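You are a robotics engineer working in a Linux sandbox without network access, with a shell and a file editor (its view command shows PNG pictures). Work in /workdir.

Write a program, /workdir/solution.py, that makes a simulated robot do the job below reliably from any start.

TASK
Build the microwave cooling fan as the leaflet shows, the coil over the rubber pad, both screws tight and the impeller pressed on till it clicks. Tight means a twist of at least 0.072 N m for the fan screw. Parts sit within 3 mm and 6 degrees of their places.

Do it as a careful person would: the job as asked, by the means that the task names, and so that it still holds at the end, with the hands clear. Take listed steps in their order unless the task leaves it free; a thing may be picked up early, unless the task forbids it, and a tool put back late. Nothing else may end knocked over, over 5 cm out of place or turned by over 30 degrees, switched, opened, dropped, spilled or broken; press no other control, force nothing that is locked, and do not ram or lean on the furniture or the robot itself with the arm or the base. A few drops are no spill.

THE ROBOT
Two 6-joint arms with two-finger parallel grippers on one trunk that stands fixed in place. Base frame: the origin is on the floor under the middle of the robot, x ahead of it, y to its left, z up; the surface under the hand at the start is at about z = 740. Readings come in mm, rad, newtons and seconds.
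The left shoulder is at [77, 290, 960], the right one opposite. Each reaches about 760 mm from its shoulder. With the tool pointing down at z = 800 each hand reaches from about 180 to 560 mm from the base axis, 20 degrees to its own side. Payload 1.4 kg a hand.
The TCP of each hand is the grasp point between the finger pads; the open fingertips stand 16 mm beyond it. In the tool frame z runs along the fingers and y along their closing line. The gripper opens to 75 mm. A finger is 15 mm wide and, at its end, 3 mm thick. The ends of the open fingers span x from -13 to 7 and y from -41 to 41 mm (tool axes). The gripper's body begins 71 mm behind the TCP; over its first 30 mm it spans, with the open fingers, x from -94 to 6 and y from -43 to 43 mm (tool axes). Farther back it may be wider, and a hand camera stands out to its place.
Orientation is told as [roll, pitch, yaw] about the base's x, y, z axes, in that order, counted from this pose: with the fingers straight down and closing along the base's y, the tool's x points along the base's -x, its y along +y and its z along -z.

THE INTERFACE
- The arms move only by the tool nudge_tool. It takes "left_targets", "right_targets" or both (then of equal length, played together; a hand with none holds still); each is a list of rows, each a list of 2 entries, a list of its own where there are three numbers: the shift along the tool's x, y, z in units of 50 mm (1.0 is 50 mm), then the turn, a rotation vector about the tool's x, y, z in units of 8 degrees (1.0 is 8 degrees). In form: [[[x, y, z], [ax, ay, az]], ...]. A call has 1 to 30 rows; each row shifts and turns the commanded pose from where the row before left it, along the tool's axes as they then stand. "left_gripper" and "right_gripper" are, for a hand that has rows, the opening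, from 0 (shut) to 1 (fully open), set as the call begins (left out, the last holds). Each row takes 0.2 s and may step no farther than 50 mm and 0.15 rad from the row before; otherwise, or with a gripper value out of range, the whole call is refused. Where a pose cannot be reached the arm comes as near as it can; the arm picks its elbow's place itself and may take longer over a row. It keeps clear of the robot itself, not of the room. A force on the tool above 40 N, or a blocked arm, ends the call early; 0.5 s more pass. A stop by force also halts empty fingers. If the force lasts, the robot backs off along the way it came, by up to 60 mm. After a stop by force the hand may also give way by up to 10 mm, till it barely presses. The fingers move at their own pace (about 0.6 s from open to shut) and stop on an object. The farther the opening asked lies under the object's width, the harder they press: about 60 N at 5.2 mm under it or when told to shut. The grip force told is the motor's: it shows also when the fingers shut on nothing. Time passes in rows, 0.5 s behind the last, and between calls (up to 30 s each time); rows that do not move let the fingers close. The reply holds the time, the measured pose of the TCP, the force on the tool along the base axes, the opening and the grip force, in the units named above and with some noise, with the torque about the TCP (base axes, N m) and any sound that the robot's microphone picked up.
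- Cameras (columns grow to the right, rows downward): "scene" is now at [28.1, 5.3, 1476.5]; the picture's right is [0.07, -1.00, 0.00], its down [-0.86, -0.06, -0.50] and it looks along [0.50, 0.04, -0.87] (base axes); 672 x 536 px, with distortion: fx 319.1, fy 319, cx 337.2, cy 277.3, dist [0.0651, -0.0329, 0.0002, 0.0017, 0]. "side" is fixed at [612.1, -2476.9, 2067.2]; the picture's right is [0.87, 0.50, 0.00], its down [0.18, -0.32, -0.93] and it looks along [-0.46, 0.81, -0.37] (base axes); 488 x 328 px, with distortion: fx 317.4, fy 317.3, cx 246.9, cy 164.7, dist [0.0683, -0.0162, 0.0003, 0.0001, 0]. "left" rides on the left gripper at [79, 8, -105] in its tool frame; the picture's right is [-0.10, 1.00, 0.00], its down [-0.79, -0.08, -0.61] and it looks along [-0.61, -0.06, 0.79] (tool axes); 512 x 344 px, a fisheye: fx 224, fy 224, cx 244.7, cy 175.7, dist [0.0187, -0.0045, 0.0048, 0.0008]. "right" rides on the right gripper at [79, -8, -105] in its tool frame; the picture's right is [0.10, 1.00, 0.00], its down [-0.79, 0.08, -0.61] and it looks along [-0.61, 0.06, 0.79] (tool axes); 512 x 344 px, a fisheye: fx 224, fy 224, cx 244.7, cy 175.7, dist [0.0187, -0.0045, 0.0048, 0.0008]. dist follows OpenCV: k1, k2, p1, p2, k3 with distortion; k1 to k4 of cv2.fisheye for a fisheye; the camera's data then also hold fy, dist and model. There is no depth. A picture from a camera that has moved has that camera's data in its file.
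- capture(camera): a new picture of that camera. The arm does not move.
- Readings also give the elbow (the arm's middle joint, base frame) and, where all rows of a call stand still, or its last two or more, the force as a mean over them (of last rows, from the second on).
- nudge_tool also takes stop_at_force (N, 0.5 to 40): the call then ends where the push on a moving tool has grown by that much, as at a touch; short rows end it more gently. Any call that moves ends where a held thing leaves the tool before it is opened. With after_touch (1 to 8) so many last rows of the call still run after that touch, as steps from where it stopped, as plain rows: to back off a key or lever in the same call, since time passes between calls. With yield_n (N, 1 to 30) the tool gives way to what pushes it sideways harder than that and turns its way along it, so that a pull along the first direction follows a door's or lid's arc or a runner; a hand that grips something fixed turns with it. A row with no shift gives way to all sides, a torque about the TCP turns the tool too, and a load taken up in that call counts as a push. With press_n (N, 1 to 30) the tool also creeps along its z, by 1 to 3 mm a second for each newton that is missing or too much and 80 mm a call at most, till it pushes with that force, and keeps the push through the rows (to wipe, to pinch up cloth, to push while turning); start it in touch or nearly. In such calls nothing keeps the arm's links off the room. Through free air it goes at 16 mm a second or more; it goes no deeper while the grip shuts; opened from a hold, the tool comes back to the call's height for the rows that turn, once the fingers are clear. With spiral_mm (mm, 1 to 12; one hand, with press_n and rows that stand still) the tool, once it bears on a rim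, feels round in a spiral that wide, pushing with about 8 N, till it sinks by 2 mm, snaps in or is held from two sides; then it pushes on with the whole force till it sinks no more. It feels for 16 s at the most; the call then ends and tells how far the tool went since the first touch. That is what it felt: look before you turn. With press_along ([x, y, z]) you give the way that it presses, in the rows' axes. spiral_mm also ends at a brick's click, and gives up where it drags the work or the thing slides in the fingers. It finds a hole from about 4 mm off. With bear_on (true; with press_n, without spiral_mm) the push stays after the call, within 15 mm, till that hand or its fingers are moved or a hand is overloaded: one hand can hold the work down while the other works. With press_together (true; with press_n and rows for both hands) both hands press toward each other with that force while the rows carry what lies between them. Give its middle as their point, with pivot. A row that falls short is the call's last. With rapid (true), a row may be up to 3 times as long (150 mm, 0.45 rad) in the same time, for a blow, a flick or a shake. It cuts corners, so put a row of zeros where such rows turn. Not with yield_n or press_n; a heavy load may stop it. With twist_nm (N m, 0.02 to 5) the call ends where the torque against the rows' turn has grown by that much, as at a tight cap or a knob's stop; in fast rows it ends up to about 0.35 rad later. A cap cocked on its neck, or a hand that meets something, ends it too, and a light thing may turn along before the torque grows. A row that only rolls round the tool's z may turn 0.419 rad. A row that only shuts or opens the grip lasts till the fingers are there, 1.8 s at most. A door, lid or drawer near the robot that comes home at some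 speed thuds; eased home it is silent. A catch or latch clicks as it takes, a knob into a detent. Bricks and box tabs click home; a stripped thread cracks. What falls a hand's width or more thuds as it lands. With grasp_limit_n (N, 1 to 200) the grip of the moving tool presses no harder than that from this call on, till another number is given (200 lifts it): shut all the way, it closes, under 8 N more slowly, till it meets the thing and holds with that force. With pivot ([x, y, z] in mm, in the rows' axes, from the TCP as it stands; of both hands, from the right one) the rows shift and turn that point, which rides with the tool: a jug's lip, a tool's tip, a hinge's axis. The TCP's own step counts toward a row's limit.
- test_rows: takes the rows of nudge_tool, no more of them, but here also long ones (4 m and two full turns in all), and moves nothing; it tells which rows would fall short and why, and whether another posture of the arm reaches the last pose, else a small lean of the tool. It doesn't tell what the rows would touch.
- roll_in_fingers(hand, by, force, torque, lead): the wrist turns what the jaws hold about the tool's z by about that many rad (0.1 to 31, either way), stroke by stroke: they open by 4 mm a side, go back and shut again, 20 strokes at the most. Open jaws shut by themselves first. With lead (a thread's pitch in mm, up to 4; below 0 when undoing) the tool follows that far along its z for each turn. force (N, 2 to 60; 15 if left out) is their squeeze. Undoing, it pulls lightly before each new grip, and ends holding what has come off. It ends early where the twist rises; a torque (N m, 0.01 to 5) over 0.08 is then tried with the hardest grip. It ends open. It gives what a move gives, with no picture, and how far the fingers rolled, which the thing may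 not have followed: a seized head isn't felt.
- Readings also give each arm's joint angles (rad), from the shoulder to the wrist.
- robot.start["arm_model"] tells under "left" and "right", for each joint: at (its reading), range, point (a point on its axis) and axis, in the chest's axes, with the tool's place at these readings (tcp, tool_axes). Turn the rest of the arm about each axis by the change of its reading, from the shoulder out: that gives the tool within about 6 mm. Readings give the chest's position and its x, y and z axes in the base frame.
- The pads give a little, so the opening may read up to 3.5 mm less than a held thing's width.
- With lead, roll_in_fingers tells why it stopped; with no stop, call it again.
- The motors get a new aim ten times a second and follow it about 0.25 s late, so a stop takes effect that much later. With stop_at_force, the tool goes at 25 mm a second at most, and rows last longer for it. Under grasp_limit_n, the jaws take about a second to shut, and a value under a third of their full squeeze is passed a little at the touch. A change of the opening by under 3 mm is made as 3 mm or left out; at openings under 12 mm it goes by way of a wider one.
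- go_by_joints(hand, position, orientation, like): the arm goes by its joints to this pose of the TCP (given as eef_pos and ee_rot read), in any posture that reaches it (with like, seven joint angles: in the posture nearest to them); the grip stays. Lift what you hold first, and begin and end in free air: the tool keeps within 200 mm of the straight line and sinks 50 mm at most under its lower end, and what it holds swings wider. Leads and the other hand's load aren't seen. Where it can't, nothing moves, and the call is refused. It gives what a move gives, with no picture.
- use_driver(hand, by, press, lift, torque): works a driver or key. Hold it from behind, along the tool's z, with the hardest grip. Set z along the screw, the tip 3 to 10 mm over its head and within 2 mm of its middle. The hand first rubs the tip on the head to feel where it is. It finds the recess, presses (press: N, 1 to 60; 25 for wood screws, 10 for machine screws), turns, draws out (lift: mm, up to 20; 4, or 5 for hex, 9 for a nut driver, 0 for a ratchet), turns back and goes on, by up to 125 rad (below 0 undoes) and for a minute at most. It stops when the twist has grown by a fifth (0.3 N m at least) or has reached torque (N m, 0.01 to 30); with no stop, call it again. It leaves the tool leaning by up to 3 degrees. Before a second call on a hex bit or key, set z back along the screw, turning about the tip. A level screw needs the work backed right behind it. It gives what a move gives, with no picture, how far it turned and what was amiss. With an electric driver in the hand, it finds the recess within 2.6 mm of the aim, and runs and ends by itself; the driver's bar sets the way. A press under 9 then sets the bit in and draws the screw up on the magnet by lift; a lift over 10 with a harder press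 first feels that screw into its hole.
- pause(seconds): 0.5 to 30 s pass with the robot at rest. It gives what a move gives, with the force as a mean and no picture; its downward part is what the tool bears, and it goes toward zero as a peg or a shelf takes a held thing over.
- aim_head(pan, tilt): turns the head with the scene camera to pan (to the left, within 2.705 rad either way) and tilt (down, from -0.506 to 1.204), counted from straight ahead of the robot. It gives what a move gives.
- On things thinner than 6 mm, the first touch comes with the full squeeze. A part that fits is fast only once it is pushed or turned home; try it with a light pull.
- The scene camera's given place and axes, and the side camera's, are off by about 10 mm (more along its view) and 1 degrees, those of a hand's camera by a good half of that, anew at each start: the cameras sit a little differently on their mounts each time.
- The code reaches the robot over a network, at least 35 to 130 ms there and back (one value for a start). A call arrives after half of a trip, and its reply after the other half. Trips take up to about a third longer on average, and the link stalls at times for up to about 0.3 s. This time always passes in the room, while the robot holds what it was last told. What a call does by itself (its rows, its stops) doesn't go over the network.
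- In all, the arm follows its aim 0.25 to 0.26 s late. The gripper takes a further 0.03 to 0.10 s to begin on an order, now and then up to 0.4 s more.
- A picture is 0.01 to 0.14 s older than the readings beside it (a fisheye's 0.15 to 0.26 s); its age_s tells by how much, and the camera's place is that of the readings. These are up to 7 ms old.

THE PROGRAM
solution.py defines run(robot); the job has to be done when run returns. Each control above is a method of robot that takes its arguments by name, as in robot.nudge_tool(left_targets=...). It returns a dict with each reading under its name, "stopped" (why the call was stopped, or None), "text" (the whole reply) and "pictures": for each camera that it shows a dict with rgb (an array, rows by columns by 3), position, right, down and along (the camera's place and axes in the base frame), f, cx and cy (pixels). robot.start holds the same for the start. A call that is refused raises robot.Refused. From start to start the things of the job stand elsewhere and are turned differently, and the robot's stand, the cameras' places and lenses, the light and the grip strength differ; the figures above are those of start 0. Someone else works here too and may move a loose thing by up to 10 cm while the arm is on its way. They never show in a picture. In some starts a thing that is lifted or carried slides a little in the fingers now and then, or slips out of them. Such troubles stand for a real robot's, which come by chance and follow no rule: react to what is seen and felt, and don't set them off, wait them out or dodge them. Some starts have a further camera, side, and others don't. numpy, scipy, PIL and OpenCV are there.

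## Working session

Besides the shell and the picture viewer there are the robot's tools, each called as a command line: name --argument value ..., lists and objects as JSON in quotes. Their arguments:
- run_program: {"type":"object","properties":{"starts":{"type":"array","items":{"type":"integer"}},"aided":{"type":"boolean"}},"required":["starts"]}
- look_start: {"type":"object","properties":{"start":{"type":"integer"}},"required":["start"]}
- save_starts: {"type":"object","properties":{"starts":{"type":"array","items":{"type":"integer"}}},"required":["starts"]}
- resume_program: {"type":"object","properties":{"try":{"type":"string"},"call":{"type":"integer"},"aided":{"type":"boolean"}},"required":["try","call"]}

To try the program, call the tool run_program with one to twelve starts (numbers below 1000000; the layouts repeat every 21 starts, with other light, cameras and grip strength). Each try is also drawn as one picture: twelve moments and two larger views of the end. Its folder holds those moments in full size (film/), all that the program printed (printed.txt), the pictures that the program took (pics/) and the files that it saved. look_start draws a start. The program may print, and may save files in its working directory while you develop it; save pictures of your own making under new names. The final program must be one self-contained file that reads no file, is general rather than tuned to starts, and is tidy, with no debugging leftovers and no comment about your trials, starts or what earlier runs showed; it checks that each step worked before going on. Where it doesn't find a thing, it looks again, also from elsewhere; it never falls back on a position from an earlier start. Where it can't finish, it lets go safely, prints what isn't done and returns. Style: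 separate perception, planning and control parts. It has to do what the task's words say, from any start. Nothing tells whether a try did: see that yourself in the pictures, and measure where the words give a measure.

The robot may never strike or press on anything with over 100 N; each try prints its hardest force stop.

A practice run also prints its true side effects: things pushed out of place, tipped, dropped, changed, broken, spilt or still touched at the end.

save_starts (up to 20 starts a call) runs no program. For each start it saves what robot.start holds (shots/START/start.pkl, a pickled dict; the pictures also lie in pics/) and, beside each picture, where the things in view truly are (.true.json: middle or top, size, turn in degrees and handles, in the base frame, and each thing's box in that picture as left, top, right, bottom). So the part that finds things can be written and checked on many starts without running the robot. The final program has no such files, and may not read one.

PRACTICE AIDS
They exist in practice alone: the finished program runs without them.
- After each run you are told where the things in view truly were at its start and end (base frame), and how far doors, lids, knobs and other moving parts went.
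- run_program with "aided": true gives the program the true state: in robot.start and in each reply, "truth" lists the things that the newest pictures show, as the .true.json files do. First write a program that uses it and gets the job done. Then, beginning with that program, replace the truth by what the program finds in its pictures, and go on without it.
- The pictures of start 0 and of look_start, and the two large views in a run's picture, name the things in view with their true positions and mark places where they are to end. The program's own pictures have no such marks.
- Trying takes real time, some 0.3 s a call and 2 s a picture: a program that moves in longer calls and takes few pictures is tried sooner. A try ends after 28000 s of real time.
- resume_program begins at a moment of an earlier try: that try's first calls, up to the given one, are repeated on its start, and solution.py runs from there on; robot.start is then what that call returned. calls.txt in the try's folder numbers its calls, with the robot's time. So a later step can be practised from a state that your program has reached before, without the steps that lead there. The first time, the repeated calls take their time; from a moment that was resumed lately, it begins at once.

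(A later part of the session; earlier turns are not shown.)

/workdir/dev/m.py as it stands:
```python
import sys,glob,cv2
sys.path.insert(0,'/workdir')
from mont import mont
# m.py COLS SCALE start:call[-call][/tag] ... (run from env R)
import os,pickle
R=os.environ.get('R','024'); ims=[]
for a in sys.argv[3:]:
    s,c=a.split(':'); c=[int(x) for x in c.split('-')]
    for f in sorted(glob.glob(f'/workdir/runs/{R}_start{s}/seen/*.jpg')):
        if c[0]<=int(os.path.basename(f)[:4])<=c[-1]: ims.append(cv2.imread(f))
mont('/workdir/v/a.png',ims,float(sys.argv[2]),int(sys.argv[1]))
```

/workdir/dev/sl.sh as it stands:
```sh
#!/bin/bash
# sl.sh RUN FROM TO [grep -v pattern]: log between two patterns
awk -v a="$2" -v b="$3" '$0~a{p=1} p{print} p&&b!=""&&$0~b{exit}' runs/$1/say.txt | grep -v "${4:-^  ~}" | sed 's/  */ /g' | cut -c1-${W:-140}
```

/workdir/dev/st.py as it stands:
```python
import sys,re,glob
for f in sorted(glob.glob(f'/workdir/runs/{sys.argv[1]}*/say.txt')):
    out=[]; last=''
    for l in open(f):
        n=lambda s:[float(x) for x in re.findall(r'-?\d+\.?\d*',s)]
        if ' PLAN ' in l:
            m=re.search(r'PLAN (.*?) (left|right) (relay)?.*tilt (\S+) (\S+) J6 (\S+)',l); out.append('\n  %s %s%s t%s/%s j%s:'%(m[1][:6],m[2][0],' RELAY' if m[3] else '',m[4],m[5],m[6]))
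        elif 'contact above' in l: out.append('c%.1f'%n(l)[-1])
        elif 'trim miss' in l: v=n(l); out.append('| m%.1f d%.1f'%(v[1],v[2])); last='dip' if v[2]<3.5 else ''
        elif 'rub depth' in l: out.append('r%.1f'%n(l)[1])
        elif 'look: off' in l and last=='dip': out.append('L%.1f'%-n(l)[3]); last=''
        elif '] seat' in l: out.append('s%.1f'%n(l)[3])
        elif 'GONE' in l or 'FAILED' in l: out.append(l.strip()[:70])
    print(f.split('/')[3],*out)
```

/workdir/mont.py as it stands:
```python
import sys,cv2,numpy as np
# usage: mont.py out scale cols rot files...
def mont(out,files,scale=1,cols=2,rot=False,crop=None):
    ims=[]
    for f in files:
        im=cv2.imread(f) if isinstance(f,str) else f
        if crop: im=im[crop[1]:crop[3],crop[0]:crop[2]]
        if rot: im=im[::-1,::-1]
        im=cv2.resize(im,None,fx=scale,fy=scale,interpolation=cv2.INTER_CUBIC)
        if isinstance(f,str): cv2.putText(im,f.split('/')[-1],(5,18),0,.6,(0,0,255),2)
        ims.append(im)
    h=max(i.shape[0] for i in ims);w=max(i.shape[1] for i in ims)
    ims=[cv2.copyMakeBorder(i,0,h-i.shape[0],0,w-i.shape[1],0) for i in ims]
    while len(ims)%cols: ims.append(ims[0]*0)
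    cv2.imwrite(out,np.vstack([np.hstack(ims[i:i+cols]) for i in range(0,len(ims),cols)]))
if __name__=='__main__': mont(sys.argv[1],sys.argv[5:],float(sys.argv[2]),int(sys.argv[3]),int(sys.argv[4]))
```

View /workdir/v/a.png

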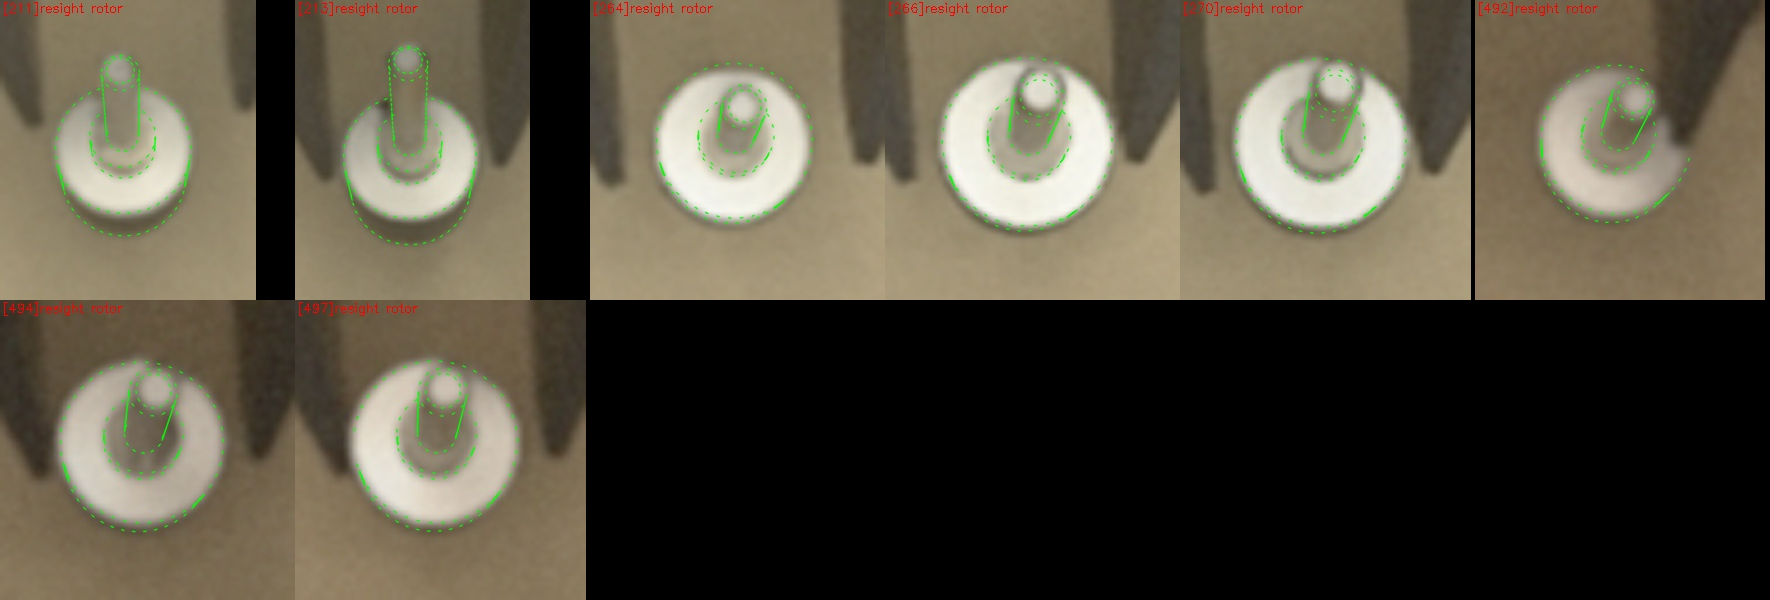

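```bash
cd /workdir && python - <<'EOF'
import re
s=open('dev/st.py').read().replace("(relay)?.*tilt","(relay)?.*tilt").replace("if ' PLAN ' in l:","if ' PLAN ' in l and 'PLAN drag' not in l:").replace("out.append('\\n  %s %s%s t%s/%s j%s:'%(m[1][:6]","out.append('\\n %s %s %s%s t%s/%s j%s:'%(l.split()[0],m[1][:6]").replace("'GONE' in l or 'FAILED' in l: out.append(l.strip()[:70])","'TROUBLE' in l: out.append('!'+l.strip().replace('TROUBLE the','')[:44])")
open('dev/st.py','w').write(s)
EOF
python dev/st.py 024_start219; python dev/st.py 024_start211;  python dev/st.py 024_start213; python dev/st.py 024_start215;  python dev/st.py 024_start210; python dev/st.py 024_start226 | head -14; python dev/st.py 024_start220 | head -7; python dev/st.py 024_start218 | head -7; grep CHECK runs/024_start219/say.txt | cut -d' ' -f2,4,6,8 | tr '\n' '|'
```

```text
024_start219 
 [70] gromme l t0.00/0.00 j-1.5: c0.6 | m0.5 d9.6 s1.2 
 [96] gromme l t0.00/0.00 j1.6: c0.8 | m0.5 d-0.6 r-0.6 L-1.5 | m0.3 d0.0 r10.0 L10.3 s1.9 
 [136] flat b r t0.30/0.30 j-1.0: c2.5 | m0.6 d8.9 s2.1 
 [162] spacer l t0.00/0.00 j-1.5: c0.6 | m0.3 d8.9 s0.9 
 [187] spacer l t0.00/0.00 j1.6: c-0.3 | m0.2 d6.5 s1.1 
 [210] rotor l t0.10/0.10 j-1.5: | m3.3 d9.0 s1.6 
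 [233] stator l RELAY t0.10/0.07 j-1.7: 
 [247] stator l t0.30/0.17 j-0.6: | m1.4 d1.6 r1.9 L1.5 | m0.9 d1.8 r12.5 L12.6 s0.6 
 [284] spacer l t0.20/0.20 j-1.5: c2.4 | m0.3 d9.3 s1.6 
 [312] spacer r t0.60/0.60 j-1.3: c2.0 | m0.3 d8.5 s0.6 
 [335] blue b l t0.20/0.20 j0.9: c0.6 | m0.8 d-1.6 r-1.8 L-2.3 | m1.3 d0.1 r-0.1 L-0.9 | m0.9 d0.8 r0.8 L-0.8 | m0.6 d-0.1 r-0.4 L-0.9 | m0.8 d0.8 r0.5 L-0.7 | m0.6 d1.0 r1.1 L-0.4 | m0.5 d1.2 r0.8 L-0.4 ![410]  blue bridge does not go onto the roto 
 [418] blue b r t0.40/0.40 j-1.0: c0.9 | m0.2 d-2.2 r-2.3 L-1.9 | m0.6 d-0.8 r-1.1 L-0.9 | m0.5 d9.9 s2.9 s-0.7 
 [462] screw l RELAY t0.50/0.50 j1.1: c0.5 
 [479] screw l t0.60/0.78 j1.4: c1.8 c0.2 | m0.3 d0.3 r0.2 L0.4 | m0.4 d0.7 r0.8 L0.0 | m0.2 d0.6 r0.7 L-0.0 | m0.4 d0.6 r1.1 L-0.2 | m0.3 d1.0 r8.4 L7.4 
 [543] screw r RELAY t0.70/0.70 j-1.0: 
 [546] screw r RELAY t0.70/0.70 j-0.5: c1.9 c0.4 
 [567] screw r t0.60/0.78 j-1.4: c1.6 | m0.3 d6.8 ![760]  fingers have missed the screw's head ![846]  fingers have missed the screw's head ![982]  screw is tight before its head is dow 
 [1012] collar l t0.10/0.10 j-1.8: c1.5 | m2.5 d-1.5 r-1.4 L-2.5 | m16.6 d16.3 | m15.3 d15.0 | m11.8 d12.5 | m10.1 d14.2 | m3.9 d-1.8 r15.5 L15.8 | m4.6 d11.9 ![1116]  collar does not go onto the rotor 
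 [1125] collar l t0.20/0.20 j1.8: c0.3 | m0.6 d11.6 | m0.7 d2.8 r14.9 L14.3 | m0.1 d2.7 r10.9 L11.8 | m0.4 d9.5 s-1.4 ![1210]  collar is not in its place ![1235] TROUBLE no collar lies within reach ![1259] TROUBLE no collar lies within reach ![1283] TROUBLE no collar lies within reach ![1307] TROUBLE no collar lies within reach
024_start211 
 [69] gromme r t0.00/0.00 j-1.7: c1.4 c0.2 | m0.3 d10.7 s1.2 
 [99] gromme r t0.10/0.10 j1.7: c1.8 | m0.4 d-0.5 r12.5 L12.9 s2.4 
 [122] flat b l t0.40/0.40 j1.0: c0.3 | m0.4 d9.3 s0.3 
 [150] spacer r t0.00/0.00 j-1.7: c1.5 | m0.4 d8.2 s0.1 
 [174] spacer r t0.10/0.10 j1.7: c2.1 | m0.6 d8.6 s1.1 
 [199] rotor r t0.20/0.20 j1.7: | m0.4 d12.5 s-2.1 
 [219] stator l t0.60/0.41 j-0.6: ![229]  base is not where it was 
 [246] stator l t0.70/0.56 j-0.6: | m0.2 d2.3 r10.2 L11.6 s-0.7 
 [267] spacer l t0.10/0.10 j-1.8: c2.4 c0.9 | m0.3 d9.5 s3.6 
 [294] spacer r t0.50/0.50 j-1.4: c2.1 | m0.4 d-0.3 r9.8 L9.6 s1.1 
 [319] blue b r t0.20/0.20 j-1.0: c1.7 | m0.4 d10.2 s1.6 s1.5 s1.4 s1.3 
 [352] screw r RELAY t0.00/0.00 j-0.5: 
 [354] screw r RELAY t0.00/0.00 j-0.5: c1.8 c-0.1 ![370]  right arm does not reach there 
 [378] screw r RELAY t0.10/0.10 j-0.5: c1.8 
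 [394] screw l t0.60/0.78 j1.4: c2.7 ![405]  left arm does not reach there 
 [413] screw l t0.60/0.78 j1.4: c4.1 c4.6 c3.2 | m0.5 d-2.5 r4.1 L5.0 
 [448] screw r RELAY t0.10/0.10 j-1.0: 
 [451] screw r RELAY t0.00/0.00 j-1.0: c2.2 c-0.3 
 [473] screw r t0.60/0.78 j-1.5: c8.0 c7.0 c7.7 ![498]  fingers do not come down round the sc 
 [501] screw l RELAY t0.00/0.00 j0.3: c2.4 c-0.2 
 [524] screw r t0.60/0.78 j-1.5: c1.9 | m0.4 d7.2 ![719]  screw is tight before its head is dow ![746]  screw is tight before its head is dow ![779]  fingers have missed the screw's head ![815]  screw is tight before its head is dow ![847]  fingers have missed the screw's head ![922]  fingers have missed the screw's head ![952]  fingers have missed the screw's head ![996]  fingers have missed the screw's head ![1029]  fingers have missed the screw's head ![1075]  fingers have missed the screw's head ![1129]  fingers have missed the screw's head
024_start213 
 [70] gromme l t0.00/0.00 j-1.5: c1.6 c0.4 | m1.6 d-0.7 r-0.9 L-0.8 | m0.2 d0.6 r12.5 L12.3 s1.5 
 [109] gromme r t0.00/0.00 j-1.7: c2.9 | m0.3 d8.2 s1.7 
 [133] flat b l t0.10/0.10 j-1.8: c3.0 c1.9 c1.3 | m0.6 d8.7 s-1.1 
 [172] spacer l t0.10/0.10 j-1.8: c1.4 | m0.3 d8.6 s0.9 
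 [195] spacer r t0.00/0.00 j-1.7: ![198]  spacer is not where it was 
 [206] spacer r t0.00/0.00 j-1.7: c2.7 c0.4 | m0.4 d-1.7 r11.8 L10.1 s4.8 s5.0 s5.2 s4.6 ![240]  spacer does not go home 
 [248] spacer r t0.10/0.10 j1.6: c2.5 c0.1 | m0.2 d-2.6 r9.0 L9.8 s3.1 
 [276] rotor l t0.60/0.60 j1.3: | m0.3 d1.6 r9.6 L9.2 s0.1 
 [299] stator l RELAY t0.06/0.16 j0.9: 
 [312] stator l t0.40/0.26 j-0.4: | m1.6 d9.6 s1.7 
 [334] spacer l t0.50/0.50 j1.3: c1.5 c0.0 | m0.4 d9.0 s0.8 
 [363] spacer l t0.60/0.60 j1.2: c1.8 c0.1 | m0.5 d-0.6 r-0.7 L-1.1 | m0.1 d7.7 s0.6 
 [403] blue b l t0.40/0.40 j1.2: c1.5 | m0.3 d-0.7 r-1.2 L-2.4 | m0.8 d11.4 | m0.9 d12.2 | m0.1 d0.7 r0.8 L-1.0 | m0.2 d13.3 | m0.4 d13.0 | m0.4 d11.8 s2.4 s-1.0 
 [476] screw r t0.60/0.78 j1.3: c3.4 ![487]  right arm does not reach there 
 [495] screw r t0.60/0.78 j1.3: c3.3 | m0.3 d3.3 L3.3 
 [517] screw r RELAY t0.40/0.40 j-1.8: 
 [519] screw r RELAY t0.50/0.50 j-1.9: c2.9 c-0.1 
 [541] screw r t0.60/0.78 j-1.0: c3.3 | m0.5 d6.4 ![601]  fingers have missed the screw's head ![635]  fingers have missed the screw's head ![680]  fingers have missed the screw's head ![720]  fingers have missed the screw's head ![756]  fingers have missed the screw's head ![800]  fingers have missed the screw's head
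024_start215 
 [69] gromme r t0.10/0.10 j1.6: c3.1 | m0.4 d10.5 s5.8 s5.7 s5.9 s6.2 ![98]  grommet does not go home 
 [106] gromme r t0.00/0.00 j-1.5: c2.2 | m0.2 d11.9 s2.1 
 [129] gromme l t0.60/0.60 j1.6: c1.2 | m0.4 d1.7 r13.1 L13.2 s-0.0 
 [157] flat b l t0.20/0.20 j-1.6: ![160]  flat bridge is not where it was 
 [168] flat b l RELAY t0.60/0.60 j1.2: c1.0 
 [183] flat b l t0.00/0.00 j-1.6: c1.2 | m0.5 d12.8 s-0.3 
 [206] spacer r t0.10/0.10 j-1.5: c2.9 | m0.2 d12.4 s2.5 
 [233] spacer l t0.20/0.20 j-1.7: ![236]  spacer is not where it was 
 [265] spacer l t0.30/0.30 j1.2: c1.7 c-0.3 | m0.4 d10.8 s0.8 
 [294] rotor l t0.10/0.10 j-1.6: | m0.3 d9.4 s-1.4 
 [314] stator l t0.20/0.42 j-0.2: | m1.0 d8.7 s0.5 
 [338] spacer l t0.10/0.10 j1.6: c1.9 | m0.3 d11.0 s3.0 
 [362] spacer l t0.70/0.70 j1.3: c0.8 c0.6 | m0.3 d6.9 s-0.5 
 [391] blue b r t0.10/0.10 j-1.8: c4.7 c4.3 c4.5 | m1.4 d12.4 | m0.7 d12.3 s2.4 s2.5 s2.6 s2.8 
 [456] screw l RELAY t0.10/0.10 j-1.7: 
 [459] screw l RELAY t0.00/0.00 j-1.7: ![461]  screw is not where it was 
 [468] screw r RELAY t0.00/0.00 j-1.7: c5.6 c2.6 
 [492] screw r t0.60/0.78 j-0.9: c4.0 | m1.0 d2.0 L2.7 
 [519] screw r RELAY t0.20/0.20 j-0.2: 
 [521] screw r t0.60/0.78 j1.8: c4.7 c4.6 c4.3 ![541]  fingers do not come down round the sc 
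 [544] screw r RELAY t0.10/0.10 j-0.4: ![546]  screw is not where it was 
 [553] screw r RELAY t0.20/0.20 j0.1: ![556]  screw is not where it was 
 [586] screw r t0.60/0.78 j1.8: ![589]  screw is not where it was 
 [596] screw r RELAY t0.40/0.40 j0.0: ![598]  screw is not where it was 
 [606] screw r RELAY t0.50/0.50 j0.3: ![606] re is no free way for the arm
024_start210 
 [80] gromme r t0.10/0.10 j1.8: c0.9 | m0.3 d9.8 s1.5 
 [105] gromme l t0.76/0.76 j-0.6: c-0.0 c-0.0 | m0.2 d0.8 r0.8 L1.1 | m0.4 d1.8 r2.2 L2.5 | m0.3 d-1.5 r-1.2 L-1.4 | m0.4 d-0.5 r-0.6 L-0.3 | m0.1 d-0.4 r-0.4 L0.0 | m0.4 d-0.8 r-0.7 L0.0 | m0.4 d-0.2 r-0.4 L-0.1 ![194]  grommet does not go onto the base 
 [202] gromme r t0.20/0.20 j1.8: c1.3 | m0.4 d11.2 s1.1 
 [226] flat b r t0.20/0.20 j1.8: c2.4 | m0.4 d11.9 s0.2 
 [249] spacer r t0.10/0.10 j1.8: c0.2 | m0.4 d6.6 s0.7 
 [273] spacer r t0.20/0.20 j1.8: c0.8 | m0.3 d8.4 s1.4 
 [294] rotor r t0.30/0.30 j1.8: | m0.3 d10.0 s-0.4 
 [317] stator l RELAY t0.10/0.15 j-1.7: 
 [331] stator r t0.20/0.33 j0.4: | m0.4 d7.8 s2.0 
 [355] spacer r t0.20/0.20 j1.7: c1.2 | m0.3 d10.7 s1.7 
 [377] spacer r t0.40/0.40 j1.8: c1.9 | m0.4 d12.0 s1.3 
 [399] blue b r t0.30/0.30 j1.8: c0.3 | m0.4 d-2.9 r-2.9 L-2.1 | m0.7 d11.1 s0.2 
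 [434] screw r RELAY t0.20/0.20 j-1.3: 
 [436] screw r RELAY t0.20/0.20 j1.8: 
 [438] screw r RELAY t0.20/0.20 j-1.3: c0.8 
 [454] screw r t0.60/0.78 j-1.4: c1.1 ![467]  right arm does not reach there 
 [476] screw r t0.60/0.78 j-1.4: c0.4 | m0.1 d-0.9 r-0.7 L0.6 | m0.1 d-0.7 r3.4 L4.7 
 [506] screw r RELAY t0.70/0.70 j-0.8: 
 [508] screw r RELAY t0.70/0.70 j-0.3: c0.9 c0.3 ![526]  right arm does not reach there ![528] re is no room to put the screw down ![530] re is no room to put the screw down ![532] re is no room to put the screw down ![534] re is no room to put the screw down ![536] re is no room to put the screw down
024_start226 
 [68] gromme l t0.40/0.40 j-1.9: c3.8 | m0.4 d5.6 s36.3 s-5.6 
 [92] gromme r t0.30/0.30 j-1.8: ![95]  grommet is not where it was 
 [103] gromme r t0.30/0.30 j-1.8: ![105]  grommet is not where it was 
 [134] gromme l t0.40/0.40 j1.1: c3.5 c0.4 ![152]  base is not where it was 
 [169] gromme l t0.10/0.10 j-1.7: c3.0 | m0.1 d10.1 s1.3 
 [194] flat b l RELAY t0.09/0.11 j-1.8: 
 [209] flat b l t0.40/0.40 j-0.2: c1.1 ![219]  base is not where it was 
 [236] flat b r t0.50/0.50 j0.9: c0.8 | m0.2 d10.9 ![254]  base is not where it was 
 [271] flat b l t0.60/0.60 j-0.2: c1.4 ![283]  base is not where it was 
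 [300] flat b r t0.40/0.40 j-0.6: c0.3 | m0.7 d8.6 s6.1 s6.0 s4.4 s3.1 ![327]  base is not where it was 
 [344] flat b l t0.40/0.40 j-1.6: c2.6 | m1.3 d7.8 s6.2 s4.9 s4.7 s3.0 
 [378] spacer l t0.40/0.40 j-1.9: c4.0 c3.8 | m0.1 d7.5 s8.7 s7.6 s6.3 s4.7 ![413]  spacer does not go home 
 [421] spacer r t0.50/0.50 j1.7: c5.5 c3.4 | m0.4 d1.7 r18.4 L16.7 s7.7 s6.2 s5.5 s3.4 
024_start220 
 [80] gromme l t0.20/0.20 j-1.8: c-0.1 | m0.4 d8.8 s0.7 
 [105] gromme l t0.70/0.70 j-0.7: c0.1 ![127]  left arm was stopped: stopped in row  
 [130] gromme l RELAY t0.70/0.70 j0.8: c-0.1 
 [148] gromme r t0.00/0.00 j1.5: c1.1 c0.4 | m0.3 d11.1 s0.6 
 [178] flat b l t0.50/0.50 j-0.6: c0.3 | m0.3 d7.1 s1.0 
 [210] spacer l t0.20/0.20 j-1.8: c-0.7 | m0.8 d9.3 s-0.1 
024_start218 
 [68] gromme l t0.20/0.20 j1.7: c2.4 | m0.3 d7.6 s2.0 
 [91] gromme l t0.00/0.00 j-1.6: c3.3 c0.2 | m0.3 d9.9 s0.3 
 [123] flat b l t0.40/0.40 j0.9: c3.8 c3.2 | m0.3 d8.7 s1.7 
 [153] spacer l t0.10/0.10 j1.8: c4.2 c4.1 | m0.4 d7.8 s-1.7 
 [182] spacer l t0.50/0.50 j1.5: c1.0 c-0.0 | m0.1 d11.9 s0.7 
 [209] rotor l t0.20/0.20 j1.8: ![216]  fingers did not get hold of the rotor 
0 70 139.5 20|g 70 139.5 21|1 96 195.8 23|2 136 265.9 24|3 162 309.0 25|4 187 352.3 26|5 210 386.3 27|6 233 423.5 28|7 284 513.0 32|8 312 555.5 32|9 335 590.5 33|10 462 806.5 39|11 543 939.3 44|12 590 1018.9 48|11t 819 1418.8 54|12t 1012 1771.9 61|end 1311 2311.9 74|
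```

```bash
cd /workdir && W=190 dev/sl.sh 024_start215 "^.69. PLAN" "CHECKPOINT 1 " "wrist" | head -56
```

```text
[69] PLAN grommet right cost 0.6 [526.59 -64.2 745.4 ] tilt 0.10 0.10 J6 1.6 grip 18
 ~ [72] resight grommet q0.78 n86 d [ 1. 0.9 -0.2] [0 0 0] colour 0.36
 land [73] [-0.37 -0.99 -3.1 ]
 ~ [74] resight grommet q0.78 n86 d [ 0.5 -0.3 -0.2] [0 0 0] colour 0.32
 [76] contact above 3.1
 ~ [76] resight grommet q0.74 n86 d [ 0.4 -0.9 -0.4] [0 0 0] colour 0.29
 [76] in hand error [ 0.9 -1.45 0.58]
 [77] closed 15.7 8.1 N [ 0.39 -0. 17.67]
 [78] lifted 15.7 8.3 N 
 ~ [80] held grommet q0.48 n51 d [-0.1 0. -0.1] [0 1 0] [ 0.27 0. 17.56]
 ~ [80] base q0.78 n293 d [ 1.4 0.6 -0.4] [ 0 2 -1]
 [80] look: off entry [-3.33 0.64 19.94] turn [ 2. 3. -1.] open 15.7 
 land [81] [-1.87 -0.49 -0.98]
 ~ [82] held grommet q0.46 n51 d [-0.1 0. -0.5] [0 0 0] [ 0.17 0.02 17.08]
 ~ [82] base q0.80 n266 d [ 0.1 0.3 -0.2] [-2 4 1]
 [82] look: off entry [0.1 0.03 4.57] turn [ -7. -17. 2.] open 15.7 
 [86] trim miss 0.40 dip depth 10.5 [ -0.06 0.45 -10.45]
 ~ [87] held grommet q0.28 n54 d [-0. -0. -2.9] [ 0 -27 0] slid [ 0.17 -0. 14.14]
 ~ [87] base q0.80 n258 d [ 0.5 -0.7 0.1] [-1 7 -1]
 [87] look: off entry [-0.04 1.1 -7.86] turn [-16. 23. -35.] open 16.6 
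 [88] seat [1.61 2.04 5.77] [-1.9, -1.9, 10.0]
 [90] seat [2.11 2.29 5.72] [-3.7, -1.7, 10.1]
 [92] seat [1.97 0.96 5.93] [-1.7, -1.8, 12.6]
 [94] seat [2.04 1.18 6.17] [-2.1, -0.6, 16.1]
 ~ [98] held grommet q0.49 n56 d [-0.2 0. -1.8] [0 1 0] [-0.07 0.02 12.38]
 ~ [98] base q0.73 n259 d [ 0.8 1.1 -0.3] [-4 -1 1]
 [98] look: off entry [ 0.15 1.01 -53.14] turn [ 20. -13. 22.] open 17.0 
[98] TROUBLE the grommet does not go home
 truth: base [362.0, -56.0, 776.0] 51.0 0 grommet(-22 -3 22 y164 t4)
 ~ [102] held grommet q0.67 n56 d [-0.1 0. 0.8] [0 0 0] [-0.19 0.04 13.14]
[106] PLAN grommet right cost 0.6 [ 469.99 -103.16 745.12] tilt 0.00 0.00 J6 -1.5 grip 18
 ~ [109] resight grommet q0.79 n87 d [-1.3 0.1 -0.1] [0 0 0] colour 0.58
 land [110] [ 0.16 -1.36 -1.74]
 ~ [111] resight grommet q0.79 n86 d [ 0.4 -1. -0. ] [0 0 0] colour 0.40
 [113] contact above 2.2
 ~ [113] resight grommet q0.74 n86 d [-0.1 0.6 -0.2] [0 0 0] colour 0.39
 [113] in hand error [0.7 1.26 0.26]
 [114] closed 15.7 9.8 N [ 0.69 0. 17.26]
 [115] lifted 15.7 8.8 N 
 ~ [117] held grommet q0.35 n51 d [0.1 0. 0.9] [0 0 0] [ 0.81 0.01 18.15]
 ~ [117] base q0.72 n296 d [-1.1 -1.3 0.7] [-1 -1 -2]
 [117] look: off entry [ 1.43 -0.67 20.41] turn [ 5. -1. -9.] open 15.7 
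 land [118] [-0.53 -0.21 -1.26]
 ~ [119] held grommet q0.42 n51 d [-0. 0. 0.] [0 1 0] [ 0.79 0.03 18.17]
 ~ [119] base q0.76 n259 d [-0.9 0.8 0.4] [2 0 1]
 [119] look: off entry [ 1.81 -0.89 4.3 ] turn [-1. -8. 1.] open 15.7 
 [122] trim miss 0.23 dip depth 11.9 [ -0.91 0.01 -11.87]
 ~ [123] held grommet q0.49 n54 d [ 0.1 0. -1.5] [ 0 28 0] slid [ 0.86 0.05 16.7 ]
 ~ [123] base q0.77 n283 d [-0.3 -0.5 0.7] [-3 0 0]
 [123] look: off entry [ -0.62 -0.14 -10.77] turn [-18. 24. -12.] open 16.6 
 [124] seat [0.84 0.16 2.12] [-3.7, -3.4, 7.7]
 ~ [125] held grommet q0.41 n57 d [ 0. -0. 0.1] [0 0 0] [ 0.86 0.04 16.83]
 ~ [125] base q0.74 n217 d [0.1 1.8 1.3] [-2 3 5]
 [125] look: off entry [ -0.65 -0.71 -58.68] turn [ 3. -1. -1.] open 17.0 
 ~ [129] base q0.71 n307 d [ 0.3 -0.7 0.6] [-1 -2 -4]
 ~ [129] built grommet q0.71 n61 d [-0.2 0. 0. ] [0 0 0] colour 0.32
```

```bash
cd /workdir && W=150 dev/sl.sh 024_start226 "^.68. PLAN" "PLAN flat" "wrist\|land" | grep -v "resight\|CHECKP" | head -52; rm -f v/a.png; python dev/m.py 7 0.85 226:79-105 226:152 226:219
```

```text
[68] PLAN grommet left cost 1.0 [385.49 -2.7 745.5 ] tilt 0.40 0.40 J6 -1.9 grip 18
 [75] contact above 3.8
 [75] in hand error [-0.22 1.86 0.21]
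 [76] closed 16.0 7.6 N [-2.51 0. 17.61]
 [77] lifted 16.0 7.2 N 
 ~ [79] held grommet q0.46 n60 d [-3. -0. 7.9] [ 0 -27 0] slid [-5.52 -0.05 25.54]
 ~ [79] base q0.74 n256 d [ 0.3 -3. 0.1] [ 2 5 -4]
 [79] look: off entry [ 1.6 -4.17 12.78] turn [-28. 1. 7.] open 16.0 
 ~ [81] held grommet q0.43 n60 d [ 0.2 -0.1 0.1] [0 0 0] [-5.34 -0.1 25.69]
 ~ [81] base q0.78 n221 d [ 0.2 0.2 -0.1] [3 8 0]
 [81] look: off entry [-0.43 1.54 3.49] turn [ 1. 10. -4.] open 16.0 
 [83] trim miss 0.43 dip depth 5.6 [ 1.45 -0.16 -5.57]
 ~ [84] held grommet q0.58 n59 d [ 0.2 -0.1 0. ] [0 0 0] [-5.1 -0.2 25.72]
 ~ [84] base q0.77 n218 d [ 0.3 -0.2 0.6] [2 5 2]
 [84] look: off entry [ 1.43 -0.01 -6.26] turn [-8. -8. -4.] open 16.0 
 [85] seat [-3.15 10.54 36.31] [-3.0, 1.9, 9.7]
 [87] seat [ 0.64 6.42 -5.61] [3.4, -0.7, 6.3]
 ~ [88] held grommet q0.20 n63 d [ 0. 0. -0.2] [0 0 0] [-5.07 -0.19 25.5 ]
 ~ [88] base q0.75 n235 d [2.5 3. 0.3] [5 9 4]
 [88] look: off entry [ 2.09 10.12 -65.04] turn [27. 2. -8.] open 17.2 
 ~ [92] base q0.74 n273 d [-1.5 -1.5 0.4] [ 4 10 -2]
 ~ [92] built grommet q0.20 n57 d [-0. 0. 0.] [0 0 0] colour 0.27
 truth: base [510.0, 18.0, 776.0] 162.0 0 grommet(-20 7 21 y14 t90)
[92] PLAN grommet right cost 0.9 [466.33 -97.75 745.2 ] tilt 0.30 0.30 J6 -1.8 grip 18
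[95] TROUBLE the grommet is not where it was
 truth: base [510.0, 18.0, 776.0] 162.0 0 grommet(-20 7 21 y14 t90)
[103] PLAN grommet right cost 0.9 [466.54 -97.86 745.02] tilt 0.30 0.30 J6 -1.8 grip 18
[105] TROUBLE the grommet is not where it was
 truth: base [510.0, 18.0, 776.0] 162.0 0 grommet(-20 7 21 y14 t90)
[134] PLAN grommet left cost 1.2 [465.81 -98.68 745.11] tilt 0.40 0.40 J6 1.1 grip 18
 [142] contact above 3.5
 [142] in hand error [ 4.66 0.24 -1.32]
 [148] contact above 0.4
 [148] in hand error [-0.26 0.14 0.61]
 [149] closed 15.8 9.0 N [ 2.56 -0. 19.19]
 [150] lifted 15.8 8.7 N 
 ~ [152] held grommet q0.25 n52 d [ 0.2 -0. 0.4] [0 1 0] [ 2.77 -0.01 19.63]
 ~ [152] base q0.54 n295 d [-2.2 -1.9 0.2] [3 7 0]
[152] TROUBLE the base is not where it was
 truth: base [510.0, 18.0, 776.0] 162.0 0 grommet(-20 7 21 y14 t90) grommet(26 -4 91 y138 t1)
 ~ [161] base q0.72 n321 d [-1.3 0.8 -0.7] [3 3 1]
 ~ [165] held grommet q0.32 n51 d [-0. 0. -0.4] [ 0 29 0] slid [ 2.76 0.01 19.23]
[169] PLAN grommet left cost 0.7 [381.86 31.3 745.12] tilt 0.10 0.10 J6 -1.7 grip 18
 [176] contact above 3.0
 [176] in hand error [0.36 1.15 0.26]
 [177] closed 16.0 8.5 N [-0.18 -0. 17.62]
 [178] lifted 15.8 6.9 N 
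 ~ [180] held grommet q0.32 n52 d [-0. -0. 0.4] [0 0 0] [-0.19 -0.01 18.01]
 ~ [180] base q0.67 n276 d [-0.6 -2.3 0.4] [-4 14 -3]
 [180] look: off entry [-0.07 -1.82 20.54] turn [-7. 17. 8.] open 15.8 
 ~ [184] held grommet q0.29 n52 d [-0.1 0. -0.4] [0 0 0] [-0.3 -0.01 17.6 ]
 ~ [184] base q0.66 n251 d [1.2 2.2 0.3] [ 2 12 3]
```

View /workdir/v/a.png

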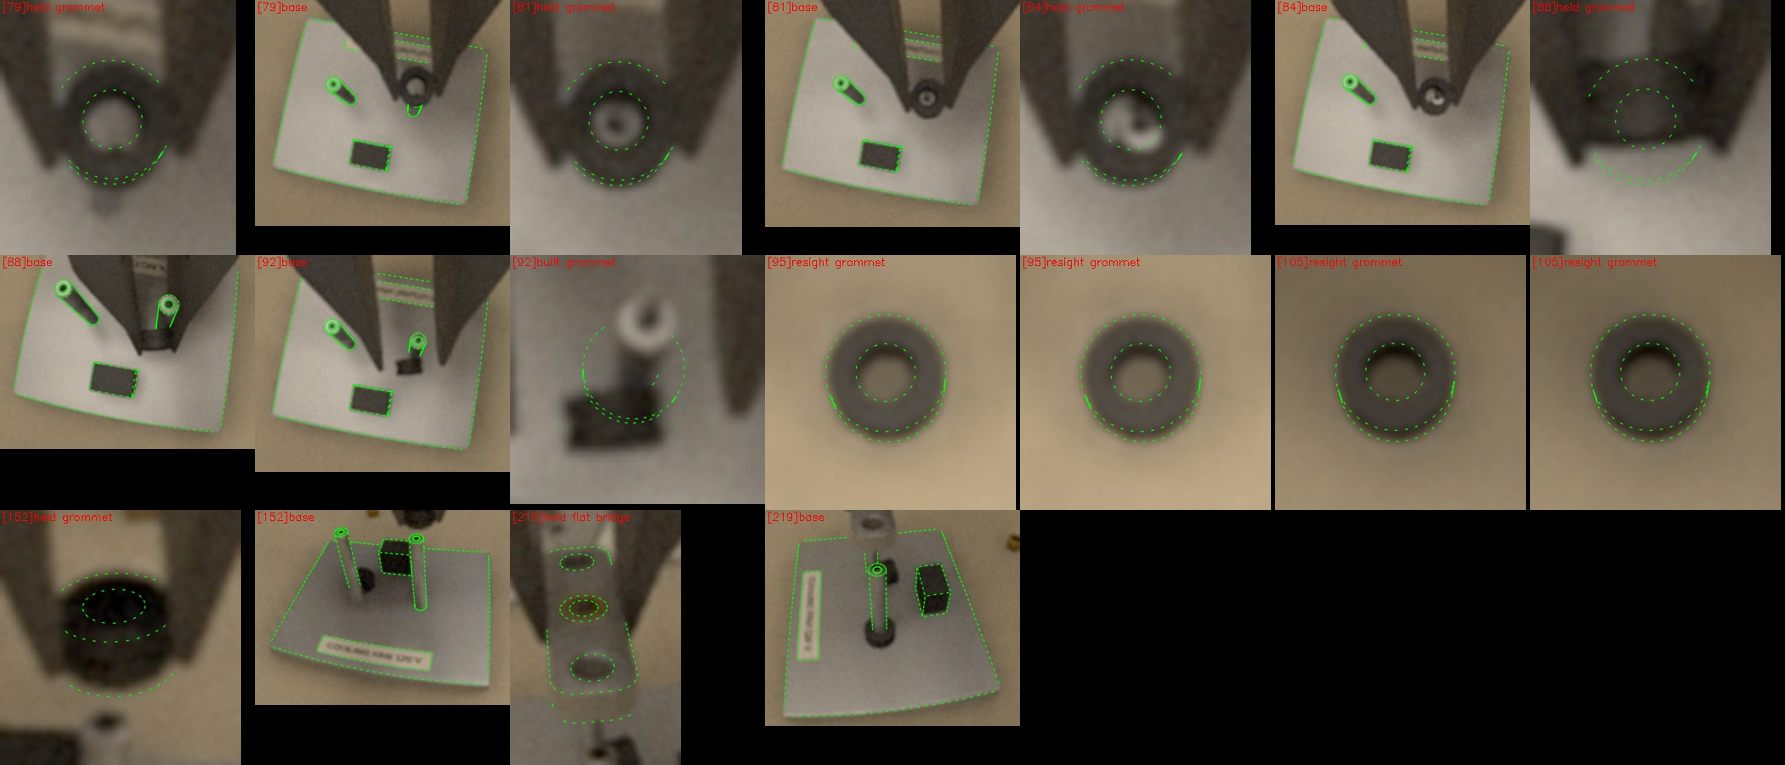

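```bash
cd /workdir && W=165 dev/sl.sh 024_start219 "SWING" "^.760" "wrist\|land\|~.*base" | head -75
```

```text
[590] SWING left [-1.95 -0.65] [-0.06 -0.08 2.79 0.78 1.01]
 ~ [593] screw q0.58 n44 d [-0. -0. 0.3] [0 0 0] [-22.47 -2.72 66.28]
 ~ [595] screw q0.35 n44 d [-0. -0. -1.5] [0 0 0] [-22.51 -2.73 64.83]
 idle [0.06, 0.09, 0.08]
 [601] t1044 back [-0.8 0.6 5.1 5.1] end [ 1.1 -0.6] held 7.8 42N low 3.5 twist -0.027 (z75 y-85 t0) (z75 y18 t0)
 [605] t1054 back [-1.5 0.1 3.3 3.3] end [ 0.1 -1.1] held 8.1 15N low 2.2 twist 0.040 (z75 y-85 t0) (z75 y-56 t0)
 tighten [610] [-1. 0.5 1.5 0.8] roll 0.07 twist -0.050 held 7.6 60N (z75 y-85 t0) (z75 y-60 t0)
 tighten [611] roll 0.32 twist -0.010 held 7.6 59N (z75 y-85 t0) (z75 y-74 t0)
 tighten [612] roll 0.56 twist -0.020 held 7.6 59N (z75 y-85 t0) (z75 y-87 t0)
 tighten [613] roll 0.82 twist 0.010 held 7.6 60N (z75 y-85 t0) (z75 y-102 t0)
 tighten [614] roll 1.06 twist -0.010 held 7.6 60N (z75 y-85 t0) (z75 y-115 t0)
 tighten [615] roll 1.32 twist 0.050 held 7.6 60N (z75 y-85 t0) (z75 y-130 t0)
 [617] t1072 back [-0.7 1.1 1.7 1.7] end [ 0.7 -0.8] held 7.8 42N low 0.4 twist 0.000 (z75 y-85 t0) (z75 y156 t0)
 [619] t1077 back [-1.2 0.5 1.6 1.6] end [ 0.3 -0.4] held 8.3 15N low 0.2 twist 0.010 (z75 y-85 t0) (z75 y84 t0)
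 [621] t1083 back [-0.9 -0.2 1.6 1.6] end [-0.5 -0.4] held 8.5 12N low 1.1 twist 0.008 (z75 y-85 t0) (z74 y12 t0)
 [627] t1095 back [-2.8 -0.7 1.7 0.7] end [-2.2 0.1] held 7.8 42N low 0.6 twist 0.007 (z75 y-85 t0) (z74 y-64 t0)
 [630] t1102 back [-0.3 -0.8 1.2 1.2] end [-2.2 -0.8] held 8.3 16N low 1.0 twist 0.036 (z75 y-85 t0) (z74 y-142 t0)
 [633] t1110 back [-1.8 -0.2 0.9 0.9] end [-1.7 0.2] held 8.3 12N low 1.2 twist -0.038 (z75 y-85 t0) (z74 y149 t0)
 [636] t1117 back [-1.8 -0.9 1. 1. ] end [-2.2 0.2] held 8.3 11N low 0.9 twist 0.016 (z75 y-85 t0) (z74 y83 t0)
 tighten [640] [-0.3 -0.3 0.9 0.9] roll 0.11 twist -0.015 held 7.8 60N (z75 y-85 t0) (z74 y76 t0)
 tighten [641] roll 0.36 twist 0.005 held 7.6 60N (z75 y-85 t0) (z74 y62 t0)
 tighten [642] roll 0.61 twist 0.035 held 7.8 59N (z75 y-85 t0) (z74 y48 t0)
 tighten [643] roll 0.86 twist -0.005 held 7.8 60N (z75 y-85 t0) (z74 y34 t0)
 tighten [644] roll 1.11 twist 0.005 held 7.8 59N (z75 y-85 t0) (z74 y19 t0)
 tighten [645] roll 1.36 twist -0.045 held 7.8 60N (z75 y-85 t0) (z74 y5 t0)
 [648] t1136 back [-1.5 -0.2 1.2 1.2] end [-1.1 -0.7] held 8.3 16N low 1.1 twist -0.005 (z75 y-85 t0) (z73 y-65 t0)
 [653] t1146 back [-1.6 0. 3.4 0.9] end [-1.1 0.5] held 8.5 11N low 1.2 twist -0.015 (z75 y-85 t0) (z73 y-127 t0)
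 [656] t1154 back [0.6 0.7 1.1 1.1] end [0.1 0.1] held 7.8 43N low 1.2 twist 0.026 (z75 y-85 t0) (z73 y156 t0)
 [659] t1162 back [-0.6 0. 0.8 0.8] end [-0.7 -0.1] held 8.3 15N low 0.9 twist 0.004 (z75 y-85 t0) (z73 y83 t0)
 [665] t1174 back [-1.6 0.5 2.9 0.7] end [-1.3 -0.1] held 8.3 11N low 1.4 twist -0.006 (z75 y-85 t0) (z73 y22 t0)
 [670] t1184 back [-0.8 -1. 2.4 2.3] end [-2. -0.1] held 7.8 9N low 3.8 twist 0.004 (z75 y-85 t0) (z73 y-48 t0)
 [675] t1194 back [-2.2 -0.6 9.2 0.9] end [-1.4 -0.4] held 8.3 13N low 1.2 twist 0.024 (z75 y-85 t0) (z72 y-115 t0)
 tighten [682] [ 0.7 -1.5 3.8 4.3] roll 0.12 twist -0.027 held 0.0 44N (z75 y-85 t0) (z72 y-119 t0)
 tighten [683] roll 0.36 twist -0.057 held 0.0 43N (z75 y-85 t0) (z72 y-119 t0)
 tighten [684] roll 0.61 twist -0.037 held 0.0 43N (z75 y-85 t0) (z72 y-119 t0)
 tighten [685] roll 0.86 twist -0.017 held 0.0 43N (z75 y-85 t0) (z72 y-119 t0)
 tighten [686] roll 1.11 twist -0.057 held 0.0 44N (z75 y-85 t0) (z72 y-119 t0)
 >> [692] nudge_tool stopped in row 11 (left hand): the held thing left the tool; the commanded pose is now the measured one
 SLIP [692]
 ~ [695] screw q0.32 n45 d [ 0. -0. 0.6] [0 0 0] [-22.48 -2.66 66.84]
 [700] t1233 back [-0.3 2.3 4.5 0.7] end [0.3 0.5] held 8.3 13N low 2.3 twist -0.007 (z75 y-85 t0) (z72 y151 t0)
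 >> [702] nudge_tool left hand out of reach, approached as far as the arm can: row 1 (row 1: joint 6 at its end (1 is at the shoulder); short by 3.0 mm and 0.035 rad
 tighten [704] [1.3 1.7 1.3 1.3] roll 0.06 twist -0.017 held 7.6 60N (z75 y-85 t0) (z72 y147 t0)
 tighten [705] roll 0.30 twist -0.007 held 7.6 60N (z75 y-85 t0) (z72 y133 t0)
 tighten [706] roll 0.55 twist -0.007 held 7.6 60N (z75 y-85 t0) (z72 y119 t0)
 tighten [707] roll 0.81 twist -0.017 held 7.4 60N (z75 y-85 t0) (z72 y105 t0)
 tighten [708] roll 1.05 twist -0.017 held 7.4 60N (z75 y-85 t0) (z72 y92 t0)
 tighten [709] roll 1.30 twist 0.003 held 7.4 60N (z75 y-85 t0) (z72 y78 t0)
 [715] t1256 back [0.4 4.4 2.5 0.4] end [1.7 1.4] held 8.3 10N low 2.1 twist 0.043 (z75 y-85 t0) (z72 y2 t0)
 tighten [722] [2.5 2.1 8.8 3.9] roll 0.09 twist -0.027 held 0.0 41N (z75 y-85 t0) (z72 y6 t0)
 tighten [723] roll 0.33 twist -0.077 held 0.0 42N (z75 y-85 t0) (z72 y6 t0)
 tighten [724] roll 0.58 twist -0.017 held 0.0 42N (z75 y-85 t0) (z72 y6 t0)
 tighten [725] roll 0.83 twist -0.027 held 0.0 42N (z75 y-85 t0) (z72 y6 t0)
 tighten [726] roll 1.08 twist -0.037 held 0.0 42N (z75 y-85 t0) (z72 y6 t0)
 tighten [727] roll 1.33 twist -0.007 held 0.0 42N (z75 y-85 t0) (z72 y6 t0)
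 >> [733] nudge_tool stopped in row 4 (left hand): the held thing left the tool; the commanded pose is now the measured one
 SLIP [733]
 ~ [736] screw q0.49 n37 d [-0. 0.1 0.2] [0 0 0] [-22.56 -2.74 66.48]
 [739] t1291 back [-1. -0.8 1.5 1.5] end [ 1. -0.9] held 8.1 12N low 3.0 twist -0.017 (z75 y-85 t0) (z72 y-47 t0)
 tighten [742] [-0.9 -0.6 1. 1. ] roll 0.07 twist -0.026 held 7.6 60N (z75 y-85 t0) (z72 y-52 t0)
 tighten [743] roll 0.32 twist 0.004 held 7.4 60N (z75 y-85 t0) (z72 y-66 t0)
 tighten [744] roll 0.56 twist -0.026 held 7.1 60N (z75 y-85 t0) (z72 y-81 t0)
 tighten [745] roll 0.82 twist -0.006 held 7.4 60N (z75 y-85 t0) (z72 y-95 t0)
 tighten [746] roll 1.07 twist -0.026 held 7.4 60N (z75 y-85 t0) (z72 y-110 t0)
 tighten [747] roll 1.31 twist 0.004 held 7.4 60N (z75 y-85 t0) (z72 y-124 t0)
 [749] t1307 back [-1. -0. 1.6 1.6] end [ 0.5 -0.2] held 8.1 8N low 3.0 twist -0.036 (z75 y-85 t0) (z72 y168 t0)
 >> [751] nudge_tool stopped in row 11 (left hand): the held thing left the tool; the commanded pose is now the measured one
 SLIP [751]
 ~ [754] screw q0.63 n29 d [-0.1 0.3 -3.7] [0 0 0] [-22.75 -2.72 62.74]
 [760] t1326 back [ 1.5 -1.2 12.9 2.4] end [-1.2 -0.1] held 6.0 0N low 5.2 twist -0.004 (z75 y-85 t0) (z71 y139 t0)
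 SLIP [760]
[760] TROUBLE the fingers have missed the screw's head
```

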